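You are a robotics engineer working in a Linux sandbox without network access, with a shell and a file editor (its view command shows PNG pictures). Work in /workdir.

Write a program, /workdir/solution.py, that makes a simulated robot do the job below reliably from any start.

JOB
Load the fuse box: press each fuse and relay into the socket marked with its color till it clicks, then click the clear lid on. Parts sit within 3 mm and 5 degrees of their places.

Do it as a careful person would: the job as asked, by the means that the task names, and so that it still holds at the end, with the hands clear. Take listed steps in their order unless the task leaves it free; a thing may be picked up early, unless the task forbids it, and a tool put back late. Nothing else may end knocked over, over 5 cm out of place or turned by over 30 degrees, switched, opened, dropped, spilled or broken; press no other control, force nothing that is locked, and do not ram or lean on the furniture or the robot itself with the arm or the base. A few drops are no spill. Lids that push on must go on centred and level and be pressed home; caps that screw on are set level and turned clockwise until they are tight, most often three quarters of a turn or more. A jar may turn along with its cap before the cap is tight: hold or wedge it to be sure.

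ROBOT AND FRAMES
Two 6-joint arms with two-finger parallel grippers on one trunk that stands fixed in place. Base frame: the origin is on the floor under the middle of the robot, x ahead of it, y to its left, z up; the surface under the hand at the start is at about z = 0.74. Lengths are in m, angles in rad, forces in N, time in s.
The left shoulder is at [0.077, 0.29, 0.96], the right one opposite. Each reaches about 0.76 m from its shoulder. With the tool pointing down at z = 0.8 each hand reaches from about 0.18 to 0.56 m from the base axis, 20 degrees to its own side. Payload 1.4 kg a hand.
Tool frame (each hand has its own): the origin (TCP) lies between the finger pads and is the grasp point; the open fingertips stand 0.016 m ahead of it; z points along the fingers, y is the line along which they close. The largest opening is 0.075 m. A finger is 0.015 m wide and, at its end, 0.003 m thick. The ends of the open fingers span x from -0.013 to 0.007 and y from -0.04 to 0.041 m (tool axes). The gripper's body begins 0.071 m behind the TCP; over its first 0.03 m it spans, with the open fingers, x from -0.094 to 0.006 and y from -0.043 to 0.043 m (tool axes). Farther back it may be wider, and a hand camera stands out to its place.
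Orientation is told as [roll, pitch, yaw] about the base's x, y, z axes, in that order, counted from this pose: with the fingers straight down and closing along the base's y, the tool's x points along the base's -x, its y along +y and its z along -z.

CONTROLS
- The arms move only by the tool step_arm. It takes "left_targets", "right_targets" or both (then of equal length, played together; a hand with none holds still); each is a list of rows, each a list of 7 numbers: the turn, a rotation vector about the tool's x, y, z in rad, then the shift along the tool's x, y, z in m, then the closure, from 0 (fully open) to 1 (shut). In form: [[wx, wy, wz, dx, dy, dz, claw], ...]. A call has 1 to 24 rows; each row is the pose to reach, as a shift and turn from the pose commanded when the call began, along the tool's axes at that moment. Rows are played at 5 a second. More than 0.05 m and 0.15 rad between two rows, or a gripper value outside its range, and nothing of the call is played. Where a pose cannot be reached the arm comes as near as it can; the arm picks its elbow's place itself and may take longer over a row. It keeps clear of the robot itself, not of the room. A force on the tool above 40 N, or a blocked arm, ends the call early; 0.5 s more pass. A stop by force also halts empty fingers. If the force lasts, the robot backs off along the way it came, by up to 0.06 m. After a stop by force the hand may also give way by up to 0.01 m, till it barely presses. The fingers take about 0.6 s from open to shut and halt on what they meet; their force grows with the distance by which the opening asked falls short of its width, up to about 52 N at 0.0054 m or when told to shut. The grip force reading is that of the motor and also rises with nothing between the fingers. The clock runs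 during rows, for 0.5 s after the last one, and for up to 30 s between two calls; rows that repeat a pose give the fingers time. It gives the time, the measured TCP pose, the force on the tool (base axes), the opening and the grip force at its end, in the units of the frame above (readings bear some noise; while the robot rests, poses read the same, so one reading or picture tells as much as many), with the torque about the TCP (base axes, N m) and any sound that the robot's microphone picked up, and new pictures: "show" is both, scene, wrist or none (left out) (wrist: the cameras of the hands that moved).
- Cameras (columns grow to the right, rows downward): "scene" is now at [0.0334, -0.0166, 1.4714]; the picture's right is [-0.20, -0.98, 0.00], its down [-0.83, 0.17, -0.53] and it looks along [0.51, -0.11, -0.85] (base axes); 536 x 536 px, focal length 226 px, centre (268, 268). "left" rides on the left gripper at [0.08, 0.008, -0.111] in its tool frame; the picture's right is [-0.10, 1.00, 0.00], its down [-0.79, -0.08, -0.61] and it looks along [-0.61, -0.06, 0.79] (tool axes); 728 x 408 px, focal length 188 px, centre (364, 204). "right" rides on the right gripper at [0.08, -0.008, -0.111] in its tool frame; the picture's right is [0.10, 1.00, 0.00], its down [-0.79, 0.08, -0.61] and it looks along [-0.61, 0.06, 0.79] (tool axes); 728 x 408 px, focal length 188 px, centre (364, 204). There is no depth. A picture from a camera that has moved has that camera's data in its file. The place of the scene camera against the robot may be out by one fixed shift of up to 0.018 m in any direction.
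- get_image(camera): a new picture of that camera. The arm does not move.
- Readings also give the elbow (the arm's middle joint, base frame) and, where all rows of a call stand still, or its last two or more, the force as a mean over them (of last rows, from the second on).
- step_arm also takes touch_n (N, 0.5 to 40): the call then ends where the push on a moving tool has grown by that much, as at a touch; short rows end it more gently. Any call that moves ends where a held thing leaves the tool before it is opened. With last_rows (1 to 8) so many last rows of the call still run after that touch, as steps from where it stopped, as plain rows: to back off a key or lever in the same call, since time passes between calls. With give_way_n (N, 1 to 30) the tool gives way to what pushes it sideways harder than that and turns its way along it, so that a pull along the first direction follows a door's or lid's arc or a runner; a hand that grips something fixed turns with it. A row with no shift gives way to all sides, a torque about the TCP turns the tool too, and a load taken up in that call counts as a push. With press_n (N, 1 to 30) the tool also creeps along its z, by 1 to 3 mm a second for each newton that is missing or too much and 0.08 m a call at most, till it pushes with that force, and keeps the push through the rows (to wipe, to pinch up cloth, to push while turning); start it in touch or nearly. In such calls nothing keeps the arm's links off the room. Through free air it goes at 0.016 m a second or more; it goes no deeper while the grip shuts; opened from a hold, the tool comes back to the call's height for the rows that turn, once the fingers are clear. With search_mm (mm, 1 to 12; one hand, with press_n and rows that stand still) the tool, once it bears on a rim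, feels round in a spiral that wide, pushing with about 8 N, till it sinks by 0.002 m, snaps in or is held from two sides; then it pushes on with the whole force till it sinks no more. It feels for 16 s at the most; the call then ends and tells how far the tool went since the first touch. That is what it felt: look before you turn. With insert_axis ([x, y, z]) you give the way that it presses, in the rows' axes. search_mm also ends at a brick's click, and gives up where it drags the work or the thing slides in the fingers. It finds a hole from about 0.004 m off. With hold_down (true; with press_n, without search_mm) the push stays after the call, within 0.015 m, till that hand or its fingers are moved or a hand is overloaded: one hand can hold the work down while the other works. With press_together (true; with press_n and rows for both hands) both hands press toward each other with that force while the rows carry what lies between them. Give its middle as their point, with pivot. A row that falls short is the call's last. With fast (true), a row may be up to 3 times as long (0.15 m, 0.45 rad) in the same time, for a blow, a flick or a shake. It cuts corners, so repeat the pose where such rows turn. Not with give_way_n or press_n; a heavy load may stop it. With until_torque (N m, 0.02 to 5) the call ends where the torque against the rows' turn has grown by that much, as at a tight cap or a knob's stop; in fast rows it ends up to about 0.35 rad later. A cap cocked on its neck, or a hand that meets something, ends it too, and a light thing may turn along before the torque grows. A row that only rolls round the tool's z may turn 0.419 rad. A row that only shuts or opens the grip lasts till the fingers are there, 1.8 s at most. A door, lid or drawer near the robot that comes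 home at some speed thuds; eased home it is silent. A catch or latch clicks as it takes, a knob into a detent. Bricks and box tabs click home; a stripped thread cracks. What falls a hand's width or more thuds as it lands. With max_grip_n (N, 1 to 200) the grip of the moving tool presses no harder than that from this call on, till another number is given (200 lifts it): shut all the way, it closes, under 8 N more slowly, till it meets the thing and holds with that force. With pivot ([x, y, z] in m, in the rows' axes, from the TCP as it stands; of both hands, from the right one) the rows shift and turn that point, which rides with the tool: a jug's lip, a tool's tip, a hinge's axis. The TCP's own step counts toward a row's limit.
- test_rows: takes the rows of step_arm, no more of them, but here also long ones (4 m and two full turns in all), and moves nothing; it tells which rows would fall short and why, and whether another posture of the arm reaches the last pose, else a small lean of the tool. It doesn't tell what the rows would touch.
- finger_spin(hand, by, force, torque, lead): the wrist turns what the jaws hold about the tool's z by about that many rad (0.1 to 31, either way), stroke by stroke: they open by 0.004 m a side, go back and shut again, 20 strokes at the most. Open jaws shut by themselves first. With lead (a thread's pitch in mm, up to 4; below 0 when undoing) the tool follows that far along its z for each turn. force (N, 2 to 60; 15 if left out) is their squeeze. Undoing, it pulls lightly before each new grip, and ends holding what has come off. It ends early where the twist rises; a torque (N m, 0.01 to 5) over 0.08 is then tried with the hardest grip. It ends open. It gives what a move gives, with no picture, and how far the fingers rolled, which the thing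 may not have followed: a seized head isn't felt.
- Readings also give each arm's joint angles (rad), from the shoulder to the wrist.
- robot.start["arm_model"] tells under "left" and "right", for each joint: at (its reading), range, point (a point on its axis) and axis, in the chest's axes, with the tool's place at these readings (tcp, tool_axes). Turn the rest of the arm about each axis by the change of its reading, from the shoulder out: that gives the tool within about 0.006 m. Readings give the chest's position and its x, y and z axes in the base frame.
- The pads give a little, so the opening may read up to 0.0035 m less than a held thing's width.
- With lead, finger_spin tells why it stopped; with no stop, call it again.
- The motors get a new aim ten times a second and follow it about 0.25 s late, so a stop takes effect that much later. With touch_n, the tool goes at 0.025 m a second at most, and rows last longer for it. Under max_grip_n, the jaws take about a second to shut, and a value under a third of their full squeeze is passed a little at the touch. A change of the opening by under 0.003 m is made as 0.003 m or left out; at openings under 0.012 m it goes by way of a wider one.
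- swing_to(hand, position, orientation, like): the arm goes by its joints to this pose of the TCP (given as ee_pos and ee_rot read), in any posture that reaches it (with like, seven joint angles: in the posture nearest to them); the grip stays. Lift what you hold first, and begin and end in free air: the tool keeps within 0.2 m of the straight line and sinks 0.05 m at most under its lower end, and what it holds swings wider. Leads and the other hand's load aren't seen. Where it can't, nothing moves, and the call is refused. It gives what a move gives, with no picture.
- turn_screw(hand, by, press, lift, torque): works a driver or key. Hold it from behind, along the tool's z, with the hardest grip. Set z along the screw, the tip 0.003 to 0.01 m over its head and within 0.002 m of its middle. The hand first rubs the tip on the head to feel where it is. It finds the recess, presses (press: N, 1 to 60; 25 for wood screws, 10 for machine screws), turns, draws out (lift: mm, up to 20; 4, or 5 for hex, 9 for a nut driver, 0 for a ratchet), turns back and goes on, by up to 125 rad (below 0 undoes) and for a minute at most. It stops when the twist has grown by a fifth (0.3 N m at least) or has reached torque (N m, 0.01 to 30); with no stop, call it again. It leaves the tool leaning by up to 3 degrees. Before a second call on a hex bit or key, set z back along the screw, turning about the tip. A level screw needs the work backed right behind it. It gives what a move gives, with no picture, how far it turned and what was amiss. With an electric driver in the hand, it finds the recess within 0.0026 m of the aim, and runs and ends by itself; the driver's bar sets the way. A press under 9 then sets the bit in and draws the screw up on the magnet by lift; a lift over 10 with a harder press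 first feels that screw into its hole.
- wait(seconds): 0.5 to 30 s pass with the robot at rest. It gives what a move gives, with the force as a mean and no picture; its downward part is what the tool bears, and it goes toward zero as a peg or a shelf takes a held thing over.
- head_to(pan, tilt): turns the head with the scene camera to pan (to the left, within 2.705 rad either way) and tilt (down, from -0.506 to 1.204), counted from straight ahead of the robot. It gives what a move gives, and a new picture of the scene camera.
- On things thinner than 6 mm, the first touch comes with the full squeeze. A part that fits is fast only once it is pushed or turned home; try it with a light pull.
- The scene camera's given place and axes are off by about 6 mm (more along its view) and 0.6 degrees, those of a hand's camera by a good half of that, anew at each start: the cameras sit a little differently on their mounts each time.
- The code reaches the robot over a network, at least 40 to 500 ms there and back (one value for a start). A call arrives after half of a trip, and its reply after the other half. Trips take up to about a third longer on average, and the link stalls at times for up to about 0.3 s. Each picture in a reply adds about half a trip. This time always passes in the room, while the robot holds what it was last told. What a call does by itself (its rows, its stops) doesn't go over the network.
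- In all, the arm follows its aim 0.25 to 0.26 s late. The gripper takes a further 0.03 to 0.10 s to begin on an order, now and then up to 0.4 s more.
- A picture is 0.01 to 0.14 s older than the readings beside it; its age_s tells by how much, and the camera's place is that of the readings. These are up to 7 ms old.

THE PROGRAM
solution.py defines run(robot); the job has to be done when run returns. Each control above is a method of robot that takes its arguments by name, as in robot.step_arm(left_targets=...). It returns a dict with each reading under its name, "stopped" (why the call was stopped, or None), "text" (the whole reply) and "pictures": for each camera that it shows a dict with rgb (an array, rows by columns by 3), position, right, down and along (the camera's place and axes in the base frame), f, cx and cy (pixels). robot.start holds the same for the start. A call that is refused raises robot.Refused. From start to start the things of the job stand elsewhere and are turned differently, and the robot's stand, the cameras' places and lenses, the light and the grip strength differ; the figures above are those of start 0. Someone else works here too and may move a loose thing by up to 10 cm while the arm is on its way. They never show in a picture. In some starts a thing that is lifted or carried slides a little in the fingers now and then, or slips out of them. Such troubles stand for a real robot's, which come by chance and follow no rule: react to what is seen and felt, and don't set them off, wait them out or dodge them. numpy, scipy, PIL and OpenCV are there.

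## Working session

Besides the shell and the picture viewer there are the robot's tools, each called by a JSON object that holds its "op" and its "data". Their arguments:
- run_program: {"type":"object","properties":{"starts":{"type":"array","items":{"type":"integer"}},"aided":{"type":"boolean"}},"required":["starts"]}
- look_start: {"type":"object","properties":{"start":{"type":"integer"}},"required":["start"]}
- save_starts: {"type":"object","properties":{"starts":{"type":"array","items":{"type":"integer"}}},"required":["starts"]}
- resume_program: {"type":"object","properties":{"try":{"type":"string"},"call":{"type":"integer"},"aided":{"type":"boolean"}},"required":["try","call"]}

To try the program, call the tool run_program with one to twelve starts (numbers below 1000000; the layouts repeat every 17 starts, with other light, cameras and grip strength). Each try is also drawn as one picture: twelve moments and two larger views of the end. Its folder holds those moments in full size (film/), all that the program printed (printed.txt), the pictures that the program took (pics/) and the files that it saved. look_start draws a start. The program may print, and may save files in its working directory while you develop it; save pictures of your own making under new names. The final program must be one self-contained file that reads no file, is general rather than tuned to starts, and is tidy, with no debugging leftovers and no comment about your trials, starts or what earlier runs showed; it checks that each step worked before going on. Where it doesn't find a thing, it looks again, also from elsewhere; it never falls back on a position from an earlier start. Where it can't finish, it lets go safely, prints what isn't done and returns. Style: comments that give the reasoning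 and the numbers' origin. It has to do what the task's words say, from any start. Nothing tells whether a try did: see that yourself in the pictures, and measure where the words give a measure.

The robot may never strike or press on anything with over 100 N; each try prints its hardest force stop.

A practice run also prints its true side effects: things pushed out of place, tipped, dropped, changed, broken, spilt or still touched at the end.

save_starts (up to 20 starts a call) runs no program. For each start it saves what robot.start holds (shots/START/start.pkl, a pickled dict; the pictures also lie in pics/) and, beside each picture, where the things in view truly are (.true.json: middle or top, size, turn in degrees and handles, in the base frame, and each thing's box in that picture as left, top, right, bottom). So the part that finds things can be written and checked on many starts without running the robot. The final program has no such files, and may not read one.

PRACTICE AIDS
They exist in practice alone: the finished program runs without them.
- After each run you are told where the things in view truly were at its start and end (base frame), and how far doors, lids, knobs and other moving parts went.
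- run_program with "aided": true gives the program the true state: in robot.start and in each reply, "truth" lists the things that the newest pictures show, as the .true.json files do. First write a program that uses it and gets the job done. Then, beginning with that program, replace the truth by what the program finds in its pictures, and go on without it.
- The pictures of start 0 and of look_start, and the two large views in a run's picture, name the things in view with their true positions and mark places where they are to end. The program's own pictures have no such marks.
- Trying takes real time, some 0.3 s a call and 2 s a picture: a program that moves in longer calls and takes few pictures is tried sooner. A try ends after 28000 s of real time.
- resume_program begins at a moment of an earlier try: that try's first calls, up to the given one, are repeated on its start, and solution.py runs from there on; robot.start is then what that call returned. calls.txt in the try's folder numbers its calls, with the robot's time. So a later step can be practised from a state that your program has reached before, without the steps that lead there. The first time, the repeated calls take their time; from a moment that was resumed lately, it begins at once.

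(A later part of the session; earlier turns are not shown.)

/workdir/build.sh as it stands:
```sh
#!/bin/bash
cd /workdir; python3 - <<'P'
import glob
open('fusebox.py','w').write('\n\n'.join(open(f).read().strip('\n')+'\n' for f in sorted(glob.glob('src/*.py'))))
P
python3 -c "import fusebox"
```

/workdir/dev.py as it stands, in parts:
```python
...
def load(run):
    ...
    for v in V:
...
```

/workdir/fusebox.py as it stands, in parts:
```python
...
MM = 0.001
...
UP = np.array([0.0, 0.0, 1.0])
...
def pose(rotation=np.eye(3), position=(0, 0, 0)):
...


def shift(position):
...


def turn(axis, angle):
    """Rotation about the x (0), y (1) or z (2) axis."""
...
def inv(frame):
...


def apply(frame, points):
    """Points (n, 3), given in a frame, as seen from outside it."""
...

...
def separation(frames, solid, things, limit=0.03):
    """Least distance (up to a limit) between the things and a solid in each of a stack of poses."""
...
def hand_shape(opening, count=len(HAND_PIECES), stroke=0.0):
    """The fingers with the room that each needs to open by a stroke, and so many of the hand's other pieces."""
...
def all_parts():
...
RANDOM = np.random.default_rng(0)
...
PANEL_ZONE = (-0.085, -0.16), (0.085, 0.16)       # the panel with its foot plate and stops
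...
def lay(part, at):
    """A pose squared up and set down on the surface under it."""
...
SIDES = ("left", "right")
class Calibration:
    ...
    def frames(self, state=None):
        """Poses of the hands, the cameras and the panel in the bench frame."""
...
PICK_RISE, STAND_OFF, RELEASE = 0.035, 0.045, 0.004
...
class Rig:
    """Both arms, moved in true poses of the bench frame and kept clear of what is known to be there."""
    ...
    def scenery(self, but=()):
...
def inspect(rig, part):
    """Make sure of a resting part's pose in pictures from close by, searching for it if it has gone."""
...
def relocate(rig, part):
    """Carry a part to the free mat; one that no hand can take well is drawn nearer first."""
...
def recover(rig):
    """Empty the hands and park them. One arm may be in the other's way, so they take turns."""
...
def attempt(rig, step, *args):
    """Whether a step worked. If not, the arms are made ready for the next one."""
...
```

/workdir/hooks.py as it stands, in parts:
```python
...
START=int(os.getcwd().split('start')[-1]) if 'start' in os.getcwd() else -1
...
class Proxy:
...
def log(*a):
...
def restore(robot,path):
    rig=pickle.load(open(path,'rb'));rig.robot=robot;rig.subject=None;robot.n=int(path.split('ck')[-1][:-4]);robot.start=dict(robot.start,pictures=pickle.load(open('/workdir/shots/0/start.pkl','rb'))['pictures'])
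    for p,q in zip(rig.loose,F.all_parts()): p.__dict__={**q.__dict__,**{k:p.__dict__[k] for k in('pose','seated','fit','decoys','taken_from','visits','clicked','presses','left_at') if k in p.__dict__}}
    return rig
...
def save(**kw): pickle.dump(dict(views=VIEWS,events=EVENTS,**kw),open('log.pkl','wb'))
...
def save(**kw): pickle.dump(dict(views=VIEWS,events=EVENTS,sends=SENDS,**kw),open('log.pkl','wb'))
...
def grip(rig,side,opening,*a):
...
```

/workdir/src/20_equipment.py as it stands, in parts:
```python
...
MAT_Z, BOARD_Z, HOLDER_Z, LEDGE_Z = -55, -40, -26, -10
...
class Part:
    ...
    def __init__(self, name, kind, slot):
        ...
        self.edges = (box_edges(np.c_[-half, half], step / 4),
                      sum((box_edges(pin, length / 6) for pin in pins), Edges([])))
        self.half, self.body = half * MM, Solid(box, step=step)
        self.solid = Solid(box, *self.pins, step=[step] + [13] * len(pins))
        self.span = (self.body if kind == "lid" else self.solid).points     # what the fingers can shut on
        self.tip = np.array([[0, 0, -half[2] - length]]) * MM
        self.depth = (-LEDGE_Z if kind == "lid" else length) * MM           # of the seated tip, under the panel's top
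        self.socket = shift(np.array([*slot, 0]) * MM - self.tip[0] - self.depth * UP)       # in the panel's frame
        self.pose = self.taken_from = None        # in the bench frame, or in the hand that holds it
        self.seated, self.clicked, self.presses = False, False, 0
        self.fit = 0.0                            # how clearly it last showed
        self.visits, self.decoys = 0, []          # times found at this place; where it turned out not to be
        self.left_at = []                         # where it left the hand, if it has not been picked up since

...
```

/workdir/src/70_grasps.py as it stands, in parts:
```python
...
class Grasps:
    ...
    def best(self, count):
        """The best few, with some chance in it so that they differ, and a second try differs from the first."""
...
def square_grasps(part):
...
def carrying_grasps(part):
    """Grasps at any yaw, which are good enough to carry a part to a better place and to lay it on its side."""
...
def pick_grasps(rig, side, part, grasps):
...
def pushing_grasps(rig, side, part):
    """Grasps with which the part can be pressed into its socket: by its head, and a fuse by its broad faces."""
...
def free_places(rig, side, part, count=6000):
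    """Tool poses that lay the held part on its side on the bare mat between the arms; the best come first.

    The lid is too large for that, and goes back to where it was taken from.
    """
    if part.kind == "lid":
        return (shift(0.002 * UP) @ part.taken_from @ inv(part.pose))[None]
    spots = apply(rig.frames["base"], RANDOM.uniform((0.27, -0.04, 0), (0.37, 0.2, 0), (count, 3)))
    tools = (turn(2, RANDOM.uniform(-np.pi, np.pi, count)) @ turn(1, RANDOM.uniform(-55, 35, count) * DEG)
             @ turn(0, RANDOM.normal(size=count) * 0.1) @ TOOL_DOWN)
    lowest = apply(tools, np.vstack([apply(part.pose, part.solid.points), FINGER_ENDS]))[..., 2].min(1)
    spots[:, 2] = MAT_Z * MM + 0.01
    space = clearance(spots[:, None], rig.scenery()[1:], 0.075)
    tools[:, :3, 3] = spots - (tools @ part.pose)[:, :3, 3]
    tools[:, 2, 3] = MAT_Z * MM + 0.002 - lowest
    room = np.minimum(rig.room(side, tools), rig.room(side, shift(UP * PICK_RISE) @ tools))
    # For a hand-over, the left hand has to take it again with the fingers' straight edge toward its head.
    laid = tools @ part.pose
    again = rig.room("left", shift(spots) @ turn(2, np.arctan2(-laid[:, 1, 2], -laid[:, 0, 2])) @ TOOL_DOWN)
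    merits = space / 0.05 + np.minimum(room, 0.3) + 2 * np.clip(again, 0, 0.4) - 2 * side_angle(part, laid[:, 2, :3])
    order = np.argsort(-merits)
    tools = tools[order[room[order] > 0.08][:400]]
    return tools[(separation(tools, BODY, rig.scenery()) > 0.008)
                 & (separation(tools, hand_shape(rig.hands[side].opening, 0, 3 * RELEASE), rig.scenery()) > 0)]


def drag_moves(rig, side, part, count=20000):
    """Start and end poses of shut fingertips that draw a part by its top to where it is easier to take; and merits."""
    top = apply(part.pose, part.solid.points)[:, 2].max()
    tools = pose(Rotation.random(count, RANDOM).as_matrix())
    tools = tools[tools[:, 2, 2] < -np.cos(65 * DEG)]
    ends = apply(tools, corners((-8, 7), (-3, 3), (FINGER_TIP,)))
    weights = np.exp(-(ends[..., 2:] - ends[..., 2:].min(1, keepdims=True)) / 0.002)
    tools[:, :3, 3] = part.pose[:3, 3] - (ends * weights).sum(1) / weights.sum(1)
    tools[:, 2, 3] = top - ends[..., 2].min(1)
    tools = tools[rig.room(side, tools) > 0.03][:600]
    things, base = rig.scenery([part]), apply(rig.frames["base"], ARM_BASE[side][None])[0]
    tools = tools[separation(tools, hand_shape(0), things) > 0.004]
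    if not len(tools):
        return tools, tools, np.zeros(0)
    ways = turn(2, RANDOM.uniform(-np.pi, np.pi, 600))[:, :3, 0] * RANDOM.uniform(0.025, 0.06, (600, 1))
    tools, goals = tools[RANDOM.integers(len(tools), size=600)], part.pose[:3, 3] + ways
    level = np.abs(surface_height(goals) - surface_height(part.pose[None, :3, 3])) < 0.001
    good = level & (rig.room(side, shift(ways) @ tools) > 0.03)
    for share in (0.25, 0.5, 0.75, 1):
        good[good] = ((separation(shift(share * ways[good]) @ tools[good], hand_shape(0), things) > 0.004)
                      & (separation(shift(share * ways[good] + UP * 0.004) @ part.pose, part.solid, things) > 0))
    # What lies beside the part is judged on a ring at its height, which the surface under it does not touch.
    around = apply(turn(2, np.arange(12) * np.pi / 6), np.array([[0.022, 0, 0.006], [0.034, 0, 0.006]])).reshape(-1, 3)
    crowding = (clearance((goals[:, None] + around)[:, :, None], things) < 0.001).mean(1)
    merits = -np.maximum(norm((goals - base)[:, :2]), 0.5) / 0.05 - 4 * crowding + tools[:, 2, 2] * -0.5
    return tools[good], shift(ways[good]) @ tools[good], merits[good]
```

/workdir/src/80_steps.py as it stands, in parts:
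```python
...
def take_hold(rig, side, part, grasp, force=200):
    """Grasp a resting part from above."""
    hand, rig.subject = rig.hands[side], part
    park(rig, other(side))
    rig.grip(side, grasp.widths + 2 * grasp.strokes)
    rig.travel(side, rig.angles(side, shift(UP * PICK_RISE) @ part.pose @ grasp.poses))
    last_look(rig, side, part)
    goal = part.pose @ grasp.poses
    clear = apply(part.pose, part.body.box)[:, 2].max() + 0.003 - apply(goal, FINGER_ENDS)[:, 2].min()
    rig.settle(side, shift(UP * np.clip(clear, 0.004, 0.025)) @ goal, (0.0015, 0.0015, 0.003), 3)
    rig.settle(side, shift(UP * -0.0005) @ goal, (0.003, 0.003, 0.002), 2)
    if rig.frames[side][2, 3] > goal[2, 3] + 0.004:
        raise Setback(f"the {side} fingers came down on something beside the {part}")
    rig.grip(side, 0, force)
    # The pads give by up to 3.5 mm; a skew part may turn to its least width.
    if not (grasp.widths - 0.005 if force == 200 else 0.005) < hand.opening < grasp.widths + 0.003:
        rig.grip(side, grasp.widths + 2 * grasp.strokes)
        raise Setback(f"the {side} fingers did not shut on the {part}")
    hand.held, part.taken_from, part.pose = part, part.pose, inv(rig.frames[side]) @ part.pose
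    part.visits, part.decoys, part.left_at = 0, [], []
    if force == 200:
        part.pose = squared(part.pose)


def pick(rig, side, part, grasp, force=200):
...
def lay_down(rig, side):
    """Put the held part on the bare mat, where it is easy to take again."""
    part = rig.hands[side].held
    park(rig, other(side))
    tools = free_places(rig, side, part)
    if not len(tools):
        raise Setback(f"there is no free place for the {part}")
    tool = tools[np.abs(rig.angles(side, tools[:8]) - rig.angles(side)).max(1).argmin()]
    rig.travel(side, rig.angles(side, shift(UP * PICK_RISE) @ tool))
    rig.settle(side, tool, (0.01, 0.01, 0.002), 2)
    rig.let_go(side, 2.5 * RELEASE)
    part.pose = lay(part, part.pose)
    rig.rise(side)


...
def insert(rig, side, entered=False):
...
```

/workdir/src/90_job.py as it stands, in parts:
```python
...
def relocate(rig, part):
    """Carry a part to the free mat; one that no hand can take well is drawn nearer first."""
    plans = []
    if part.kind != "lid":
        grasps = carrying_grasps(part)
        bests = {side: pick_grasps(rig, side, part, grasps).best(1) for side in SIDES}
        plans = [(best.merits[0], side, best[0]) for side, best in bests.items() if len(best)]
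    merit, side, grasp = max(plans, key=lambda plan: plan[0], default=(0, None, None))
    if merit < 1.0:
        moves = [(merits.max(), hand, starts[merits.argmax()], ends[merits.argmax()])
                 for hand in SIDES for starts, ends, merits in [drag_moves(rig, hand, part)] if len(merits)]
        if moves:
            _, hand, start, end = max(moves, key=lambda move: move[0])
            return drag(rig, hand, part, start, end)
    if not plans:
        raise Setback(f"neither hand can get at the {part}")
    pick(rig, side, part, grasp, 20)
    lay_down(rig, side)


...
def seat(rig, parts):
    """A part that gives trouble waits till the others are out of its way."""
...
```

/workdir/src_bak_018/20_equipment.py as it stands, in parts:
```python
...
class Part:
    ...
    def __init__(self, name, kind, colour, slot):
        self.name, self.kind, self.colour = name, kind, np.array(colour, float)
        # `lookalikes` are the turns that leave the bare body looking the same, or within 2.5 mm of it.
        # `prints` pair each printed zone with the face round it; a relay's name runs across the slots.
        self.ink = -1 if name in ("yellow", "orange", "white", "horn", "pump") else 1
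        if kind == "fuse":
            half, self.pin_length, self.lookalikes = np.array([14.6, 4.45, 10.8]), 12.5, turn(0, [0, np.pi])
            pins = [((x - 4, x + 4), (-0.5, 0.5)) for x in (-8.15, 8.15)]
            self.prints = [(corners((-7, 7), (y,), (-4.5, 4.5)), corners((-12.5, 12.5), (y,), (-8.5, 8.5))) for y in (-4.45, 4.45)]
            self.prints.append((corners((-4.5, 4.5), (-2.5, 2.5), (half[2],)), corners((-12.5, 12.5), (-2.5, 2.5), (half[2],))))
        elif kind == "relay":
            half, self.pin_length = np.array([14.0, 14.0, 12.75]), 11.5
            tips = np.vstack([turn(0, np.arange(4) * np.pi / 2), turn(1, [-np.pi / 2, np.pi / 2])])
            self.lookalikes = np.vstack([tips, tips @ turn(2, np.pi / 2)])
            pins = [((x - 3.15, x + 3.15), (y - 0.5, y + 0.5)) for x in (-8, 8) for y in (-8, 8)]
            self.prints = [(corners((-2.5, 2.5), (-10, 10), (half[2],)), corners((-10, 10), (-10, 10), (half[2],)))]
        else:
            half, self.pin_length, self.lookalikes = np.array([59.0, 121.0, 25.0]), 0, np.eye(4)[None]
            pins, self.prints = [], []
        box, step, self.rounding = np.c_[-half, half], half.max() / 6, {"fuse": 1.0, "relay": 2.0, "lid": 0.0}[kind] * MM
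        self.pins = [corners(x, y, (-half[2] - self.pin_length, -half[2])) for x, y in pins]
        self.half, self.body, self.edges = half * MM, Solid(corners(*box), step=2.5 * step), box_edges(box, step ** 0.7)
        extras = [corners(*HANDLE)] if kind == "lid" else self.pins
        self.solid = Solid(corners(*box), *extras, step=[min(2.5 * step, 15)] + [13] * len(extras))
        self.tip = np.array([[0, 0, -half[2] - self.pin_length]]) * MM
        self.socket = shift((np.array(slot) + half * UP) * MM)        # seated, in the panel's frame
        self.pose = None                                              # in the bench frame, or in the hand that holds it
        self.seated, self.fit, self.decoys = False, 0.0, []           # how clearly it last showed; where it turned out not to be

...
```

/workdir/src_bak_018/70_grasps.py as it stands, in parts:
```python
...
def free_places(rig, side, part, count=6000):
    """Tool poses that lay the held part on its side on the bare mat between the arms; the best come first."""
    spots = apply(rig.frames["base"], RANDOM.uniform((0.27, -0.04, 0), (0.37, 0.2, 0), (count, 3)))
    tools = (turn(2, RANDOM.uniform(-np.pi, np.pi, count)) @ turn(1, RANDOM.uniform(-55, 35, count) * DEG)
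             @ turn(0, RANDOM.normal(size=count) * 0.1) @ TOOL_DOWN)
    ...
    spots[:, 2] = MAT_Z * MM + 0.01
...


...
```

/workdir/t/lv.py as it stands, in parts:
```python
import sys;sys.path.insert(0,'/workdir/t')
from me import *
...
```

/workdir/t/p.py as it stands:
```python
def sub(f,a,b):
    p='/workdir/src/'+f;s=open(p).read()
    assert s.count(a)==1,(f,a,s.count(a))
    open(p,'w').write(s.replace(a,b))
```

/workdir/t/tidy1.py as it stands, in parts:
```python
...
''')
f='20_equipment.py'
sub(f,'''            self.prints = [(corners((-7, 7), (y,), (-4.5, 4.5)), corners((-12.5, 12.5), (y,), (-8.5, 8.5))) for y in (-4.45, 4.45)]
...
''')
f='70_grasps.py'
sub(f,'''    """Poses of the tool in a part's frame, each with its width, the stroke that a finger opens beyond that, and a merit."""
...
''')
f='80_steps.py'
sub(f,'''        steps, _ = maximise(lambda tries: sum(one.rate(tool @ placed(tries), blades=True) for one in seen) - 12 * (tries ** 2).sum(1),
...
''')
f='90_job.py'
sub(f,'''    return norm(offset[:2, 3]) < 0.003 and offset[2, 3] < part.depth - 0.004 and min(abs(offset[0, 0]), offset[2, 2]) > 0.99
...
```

```bash
cd /workdir; cat > t/e1.py <<'EOF'
import sys;sys.path.insert(0,'/workdir/t')
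from p import sub
f='70_grasps.py'
sub(f,'''    """Tool poses that lay the held part on its side on the bare mat between the arms; the best come first.

    The lid is too large for that, and goes back to where it was taken from.
    """
    if part.kind == "lid":
        return (shift(0.002 * UP) @ part.taken_from @ inv(part.pose))[None]
''','''    """Tool poses that lay the held part on its side on the bare mat between the arms; the best come first."""
''')
sub(f,'''def drag_moves(''','''def lid_places(rig, side, lid, count=6000):
    """As `free_places`, for the lid, which is too large for that mat: it goes on the board, right of the panel."""
    spots = RANDOM.uniform((-0.03, -0.31, 0), (0.05, -0.23, 0), (count, 3)) + UP * (BOARD_Z * MM + 0.002 - lid.tip[0, 2])
    places = shift(spots) @ turn(2, RANDOM.uniform(-np.pi, np.pi, count))
    places = places[apply(places, lid.solid.box)[..., 1].max(1) < PANEL_ZONE[0][1] - 0.005]
    tools = places @ inv(lid.pose)
    room = np.minimum(rig.room(side, tools), rig.room(side, shift(UP * PICK_RISE) @ tools))
    # Near the robot and in line with the panel, it can be taken again with a grasp that also suits its seat.
    order = np.argsort(places[:, 0, 3] / 0.05 - np.abs(places[:, 0, 0]) - 5 * np.minimum(room, 0.2))
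    order = order[room[order] > 0.05][:100]
    hand = hand_shape(rig.hands[side].opening, stroke=2.5 * RELEASE)
    return tools[order][(separation(places[order], lid.solid, rig.scenery()) > 0.001)
                        & (separation(tools[order], hand, rig.scenery()) > 0.004)]


def drag_moves(''')
f='80_steps.py'
sub(f,'''    """Put the held part on the bare mat, where it is easy to take again."""''','''    """Put the held part where it is easy to take again."""''')
sub(f,'''    tools = free_places(rig, side, part)
''','''    tools = (lid_places if part.kind == "lid" else free_places)(rig, side, part)
''')
sub(f,'''    hand.held, part.taken_from, part.pose = part, part.pose, inv(rig.frames[side]) @ part.pose
''','''    hand.held, part.pose = part, inv(rig.frames[side]) @ part.pose
''')
sub('20_equipment.py','''        self.pose = self.taken_from = None        # in''','''        self.pose = None                          # in''')
sub('90_job.py','''    """Carry a part to the free mat; one that no hand can take well is drawn nearer first."""
    plans = []
    if part.kind != "lid":
        grasps = carrying_grasps(part)
        bests = {side: pick_grasps(rig, side, part, grasps).best(1) for side in SIDES}
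        plans = [(best.merits[0], side, best[0]) for side, best in bests.items() if len(best)]
''','''    """Carry a part to a free place; one that no hand can take well is drawn nearer first."""
    # Only the right hand reaches the lid's place. The lid is heavier, so it gets the full grip.
    sides, grasps, force = (["right"], square_grasps, 200) if part.kind == "lid" else (SIDES, carrying_grasps, 20)
    bests = {side: pick_grasps(rig, side, part, grasps(part)).best(1) for side in sides}
    plans = [(best.merits[0], side, best[0]) for side, best in bests.items() if len(best)]
''')
sub('90_job.py','''    pick(rig, side, part, grasp, 20)
''','''    pick(rig, side, part, grasp, force)
''')
EOF
./py t/e1.py; ./build.sh; sed -i "s/'taken_from',//" hooks.py; awk 'length>120 {print FILENAME":"FNR": "length}' src/*.py
cat > t/lidf.py <<'EOF'
from dev import *
rng=np.random.default_rng(0)
for run in ('033_start212','033_start218','033_start214','025'):
    if run=='025': run=[d.split('/')[-1] for d in glob.glob('runs/03[12]*') if int(d.split('start')[-1])%17==1][0]
    ck=sorted(glob.glob('runs/%s/ck*.pkl'%run),key=lambda f:int(f.split('ck')[-1][:-4]))
    rig=pickle.load(open(ck[-1],'rb'));lid=rig.loose[-1];lid.seated=False;print(run,rig.frames['base'][1,3]*1e3)
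    pu=F.pushing_grasps(rig,'right',lid);g=F.square_grasps(lid);out=[]
    while len(out)<14:
        c=np.array([rng.uniform(.07,.13),rng.uniform(-.42,-.22),0])
        lid.pose=F.lay(lid,F.shift(c)@F.turn(2,rng.uniform(-3.14,3.14)))
        lid.pose[2,3]=.013
        if F.separation((F.shift(F.UP*.002)@lid.pose)[None],lid.solid,rig.scenery([lid]))[0]<0: continue
        b=F.pick_grasps(rig,'right',lid,g).best(1)
        if not len(b): out.append('none');continue
        b=b[0];lid.pose=F.inv(b.poses);rig.hands['right'].held=lid;rig.hands['right'].opening=b.widths
        T=F.lid_places(rig,'right',lid);rig.hands['right'].held=None
        if not len(T): out.append('noplace m%.1f'%b.merits);continue
        lid.pose=F.lay(lid,T[0]@lid.pose);d=F.pick_grasps(rig,'right',lid,pu).best(1);out.append('%.1f>%d>%.1f'%(b.merits,len(T),d.merits[0]+3 if len(d) else 0))
    print(out)
EOF
time ./py t/lidf.py
```

```text
src/70_grasps.py:163: 121
033_start212 181.43256769761618
['3.0>97>7.6', '3.1>100>7.7', '3.1>100>7.6', '3.0>96>7.6', '3.1>100>7.7', '3.1>100>7.7', '3.1>100>7.7', '3.1>100>7.7', '3.1>100>7.6', '3.1>100>7.6', '3.1>100>7.6', '3.1>100>7.7', '3.0>100>7.7', '3.1>100>7.7']
033_start218 79.96133522213263
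['3.2>100>7.6', '3.1>100>7.5', '3.1>100>7.6', '3.2>100>7.6', '3.1>98>7.5', '3.2>100>7.6', '3.1>100>7.5', '3.1>100>7.6', '3.1>100>7.6', '3.1>100>7.6', '3.1>100>7.5', '3.1>100>7.6', '3.1>100>7.6', '3.1>100>7.4']
033_start214 134.27310463125164
['3.1>100>7.5', '3.1>100>7.7', '3.2>100>7.7', '3.1>100>7.7', '3.1>100>7.6', '3.1>100>7.6', '3.1>100>7.6', '3.2>100>7.6', '3.1>100>7.7', '3.1>100>7.6', '3.0>100>7.7', '3.1>100>7.7', '3.2>100>7.7', '3.1>46>7.7']
031_start69 226.84015781650578
['3.0>100>7.6', '3.1>100>7.7', '3.1>100>7.7', '3.1>100>7.5', '3.1>99>7.6', '3.1>100>7.7', '3.0>93>7.7', '3.0>100>7.6', '3.1>33>7.7', '3.1>100>7.5', '3.0>100>7.7', '3.1>100>7.7', '3.1>100>7.7', '2.9>100>7.7']
real	0m11.695s
user	0m11.329s
sys	0m0.301s
```

```bash
cd /workdir; cat > t/e1.py <<'EOF'
import sys;sys.path.insert(0,'/workdir/t')
from p import sub
sub('70_grasps.py','''    spots = RANDOM.uniform((-0.03, -0.31, 0), (0.05, -0.23, 0), (count, 3)) + UP * (BOARD_Z * MM + 0.002 - lid.tip[0, 2])
''','''    height = BOARD_Z * MM + 0.002 - lid.tip[0, 2]
    spots = RANDOM.uniform((-0.03, -0.31, height), (0.05, -0.23, height), (count, 3))
''')
EOF
./py t/e1.py; ./build.sh
cat > solution.py <<'EOF'
import sys;sys.path.insert(0,'/workdir')
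from hooks import *
_s2=F.Rig.slide
def s2(rig,side,goal,pace=.4,push=0.):
    p=rig.hands[side].held
    return _s2(rig,side,goal,pace,min(push,6) if p and p.presses==0 else push)
F.Rig.slide=s2
def run(robot):
    robot=Proxy(robot)
    try:
        rig=F.Rig(robot);*parts,lid=rig.loose=F.all_parts();F.attempt(rig,F.survey)
        F.seat(rig,[p for p in parts if p.name=={0:'horn',1:'white'}[START%2]])
        sg=F.square_grasps
        def far(p):
            g=sg(p);return g[g.poses[:,2,2]>-np.cos(48*F.DEG)]
        F.square_grasps=far;F.attempt(rig,lambda rig:(F.inspect(rig,lid),F.relocate(rig,lid)));F.square_grasps=sg
        F.seat(rig,[lid]);F.recover(rig);print([(str(p),p.clicked,p.presses) for p in rig.loose if p.seated])
    except Exception: log(traceback.format_exc());raise
    finally: save(truth=robot.truth)
EOF
```

```text
(no output)
```

{"op": "run_program", "data": {"starts": [300,307,314], "aided": true}}

```text
start 300: the program ran to its end; ended at 573 s after 262 calls; force stops 0; side effects: none; picture: runs/034_start300/film.png
truly, at the start (base frame, m): yellow maxi fuse middle [0.515, 0.145, 0.774], turned -90.0 degrees; green maxi fuse middle [0.346, 0.077, 0.744], turned 101.0 degrees; orange maxi fuse middle [0.597, -0.084, 0.761], turned 14.0 degrees; red maxi fuse middle [0.401, -0.084, 0.759], turned -157.0 degrees; blue maxi fuse middle [0.395, 0.083, 0.759], turned 170.0 degrees; brown maxi fuse middle [0.663, 0.125, 0.759], turned -91.0 degrees; white maxi fuse middle [0.379, 0.02, 0.744], turned -64.0 degrees; purple maxi fuse middle [0.533, 0.226, 0.744], turned -110.0 degrees; horn relay middle [0.597, 0.126, 0.776], turned -90.0 degrees; fan relay middle [0.649, -0.043, 0.769], turned -124.0 degrees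; pump relay middle [0.667, 0.191, 0.769], turned -40.0 degrees; fuse box lid middle [0.522, -0.447, 0.786], turned -125.0 degrees; black fuse panel middle [0.505, -0.13, 0.775], turned -90.0 degrees; fuse box parts board middle [0.545, -0.13, 0.754], turned -90.0 degrees
truly, at the end (base frame, m): yellow maxi fuse middle [0.515, 0.145, 0.774], turned -90.0 degrees; green maxi fuse middle [0.346, 0.077, 0.744], turned 101.0 degrees; orange maxi fuse middle [0.598, -0.084, 0.761], turned 14.0 degrees; red maxi fuse middle [0.401, -0.084, 0.759], turned -158.0 degrees; blue maxi fuse middle [0.395, 0.083, 0.759], turned 170.0 degrees; brown maxi fuse middle [0.663, 0.125, 0.759], turned -92.0 degrees; white maxi fuse middle [0.379, 0.02, 0.744], turned -64.0 degrees; purple maxi fuse middle [0.533, 0.226, 0.744], turned -110.0 degrees; horn relay middle [0.536, -0.06, 0.803], turned -90.0 degrees; fan relay middle [0.649, -0.043, 0.769], turned -125.0 degrees; pump relay middle [0.667, 0.191, 0.769], turned -40.0 degrees; fuse box lid middle [0.505, -0.13, 0.816], turned -90.0 degrees; black fuse panel middle [0.505, -0.13, 0.775], turned -90.0 degrees; fuse box parts board middle [0.545, -0.13, 0.754], turned -90.0 degrees
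no clear path for the right arm
the clear lid does not click home
[('horn relay', True, 1), ('clear lid', True, 2)]

start 307: the program ran to its end; ended at 444 s after 220 calls; force stops 0; side effects: none; picture: runs/034_start307/film.png
truly, at the start (base frame, m): yellow maxi fuse middle [0.515, 0.045, 0.774], turned -90.0 degrees; green maxi fuse middle [0.387, -0.205, 0.752], turned 179.0 degrees; orange maxi fuse middle [0.515, -0.029, 0.774], turned -90.0 degrees; red maxi fuse middle [0.381, -0.087, 0.751], turned 150.0 degrees; blue maxi fuse middle [0.382, -0.143, 0.752], turned 180.0 degrees; brown maxi fuse middle [0.515, 0.008, 0.774], turned -90.0 degrees; white maxi fuse middle [0.366, -0.032, 0.744], turned -168.0 degrees; purple maxi fuse middle [0.673, 0.152, 0.744], turned 96.0 degrees; horn relay middle [0.669, 0.04, 0.769], turned 129.0 degrees; fan relay middle [0.627, -0.122, 0.769], turned 121.0 degrees; pump relay middle [0.515, 0.161, 0.754], turned 50.0 degrees; fuse box lid middle [0.581, -0.548, 0.786], turned 117.0 degrees; black fuse panel middle [0.505, -0.23, 0.775], turned -90.0 degrees; fuse box parts board middle [0.545, -0.23, 0.754], turned -90.0 degrees; mailer leaflet middle [0.617, 0.66, 0.913], turned -90.0 degrees
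truly, at the end (base frame, m): yellow maxi fuse middle [0.515, 0.045, 0.774], turned -90.0 degrees; green maxi fuse middle [0.387, -0.205, 0.752], turned 180.0 degrees; orange maxi fuse middle [0.515, -0.029, 0.774], turned -90.0 degrees; red maxi fuse middle [0.38, -0.087, 0.751], turned 150.0 degrees; blue maxi fuse middle [0.381, -0.143, 0.752], turned 180.0 degrees; brown maxi fuse middle [0.515, 0.008, 0.774], turned -90.0 degrees; white maxi fuse middle [0.488, -0.298, 0.8], turned 90.0 degrees; purple maxi fuse middle [0.673, 0.152, 0.744], turned 96.0 degrees; horn relay middle [0.669, 0.04, 0.769], turned 130.0 degrees; fan relay middle [0.627, -0.122, 0.769], turned 121.0 degrees; pump relay middle [0.515, 0.161, 0.754], turned 50.0 degrees; fuse box lid middle [0.505, -0.23, 0.816], turned -90.0 degrees; black fuse panel middle [0.505, -0.23, 0.775], turned -90.0 degrees; fuse box parts board middle [0.545, -0.23, 0.754], turned -90.0 degrees
the white fuse does not click home
the clear lid does not click home
[('white fuse', True, 2), ('clear lid', True, 2)]

start 314: the program ran to its end; ended at 408 s after 201 calls; force stops 0; side effects: none; picture: runs/034_start314/film.png
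truly, at the start (base frame, m): yellow maxi fuse middle [0.662, 0.109, 0.759], turned 104.0 degrees; green maxi fuse middle [0.368, -0.04, 0.744], turned 119.0 degrees; orange maxi fuse middle [0.65, -0.094, 0.759], turned -98.0 degrees; red maxi fuse middle [0.445, 0.132, 0.774], turned -90.0 degrees; blue maxi fuse middle [0.404, -0.04, 0.759], turned -163.0 degrees; brown maxi fuse middle [0.674, 0.069, 0.759], turned -116.0 degrees; white maxi fuse middle [0.417, 0.177, 0.744], turned -15.0 degrees; purple maxi fuse middle [0.488, 0.184, 0.744], turned 59.0 degrees; horn relay middle [0.545, 0.203, 0.754], turned 104.0 degrees; fan relay middle [0.655, -0.283, 0.769], turned 119.0 degrees; pump relay middle [0.58, 0.207, 0.758], turned -163.0 degrees; fuse box lid middle [0.485, -0.51, 0.78], turned 155.0 degrees; black fuse panel middle [0.505, -0.18, 0.775], turned -90.0 degrees; fuse box parts board middle [0.545, -0.18, 0.754], turned -90.0 degrees; mailer leaflet middle [0.617, 0.71, 0.913], turned -90.0 degrees
truly, at the end (base frame, m): yellow maxi fuse middle [0.662, 0.109, 0.759], turned 105.0 degrees; green maxi fuse middle [0.368, -0.04, 0.744], turned 119.0 degrees; orange maxi fuse middle [0.65, -0.094, 0.759], turned -99.0 degrees; red maxi fuse middle [0.445, 0.132, 0.774], turned -90.0 degrees; blue maxi fuse middle [0.404, -0.04, 0.759], turned -163.0 degrees; brown maxi fuse middle [0.674, 0.069, 0.759], turned -117.0 degrees; white maxi fuse middle [0.417, 0.177, 0.744], turned -15.0 degrees; purple maxi fuse middle [0.488, 0.184, 0.744], turned 59.0 degrees; horn relay middle [0.536, -0.11, 0.803], turned 90.0 degrees; fan relay middle [0.655, -0.283, 0.769], turned 121.0 degrees; pump relay middle [0.58, 0.207, 0.758], turned -163.0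 degrees; fuse box lid middle [0.505, -0.18, 0.816], turned -90.0 degrees; black fuse panel middle [0.505, -0.18, 0.775], turned -90.0 degrees; fuse box parts board middle [0.545, -0.18, 0.754], turned -90.0 degrees
the clear lid does not click home
[('horn relay', True, 1), ('clear lid', True, 2)]
```

```bash
cd /workdir && ./build.sh; ./py t/names.py; awk 'length>120' fusebox.py | wc -l; wc -l fusebox.py; cp fusebox.py solution.py; grep -n "open(\|pickle\|import " solution.py | head -30; grep -n -i "start [0-9]\|trial\|earlier run\|debug\|truth" solution.py | head
```

```text
unused ['run']
0
2379 fusebox.py
15:import contextlib
16:import functools
17:import itertools
19:import cv2
20:import numpy as np
21:from scipy import ndimage
22:from scipy.sparse.csgraph import dijkstra
23:from scipy.spatial import ConvexHull
24:from scipy.spatial.distance import cdist
25:from scipy.spatial.transform import Rotation
1629:    trial = View(rig.robot.start["pictures"][side], side)
1630:    trial.hands, taken = rig.hands_in_view(side)[:1], []
1634:        for goal, trial.camera in zip(angles, cameras):
1635:            gains.append(np.minimum(worth(trial), np.maximum(missing, 0) ** 2 / need).sum()
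1690:    trial = View(rig.robot.start["pictures"][side], side)
1695:        for goal, trial.camera in zip(angles, cameras):
1696:            trial.hands = own + [(inv(trial.camera) @ frame, solid) for frame, solid in others]
1698:            merits.append(merit(trial) / norm(trial.camera[:3, 3] - place) / (3 + travel))
```

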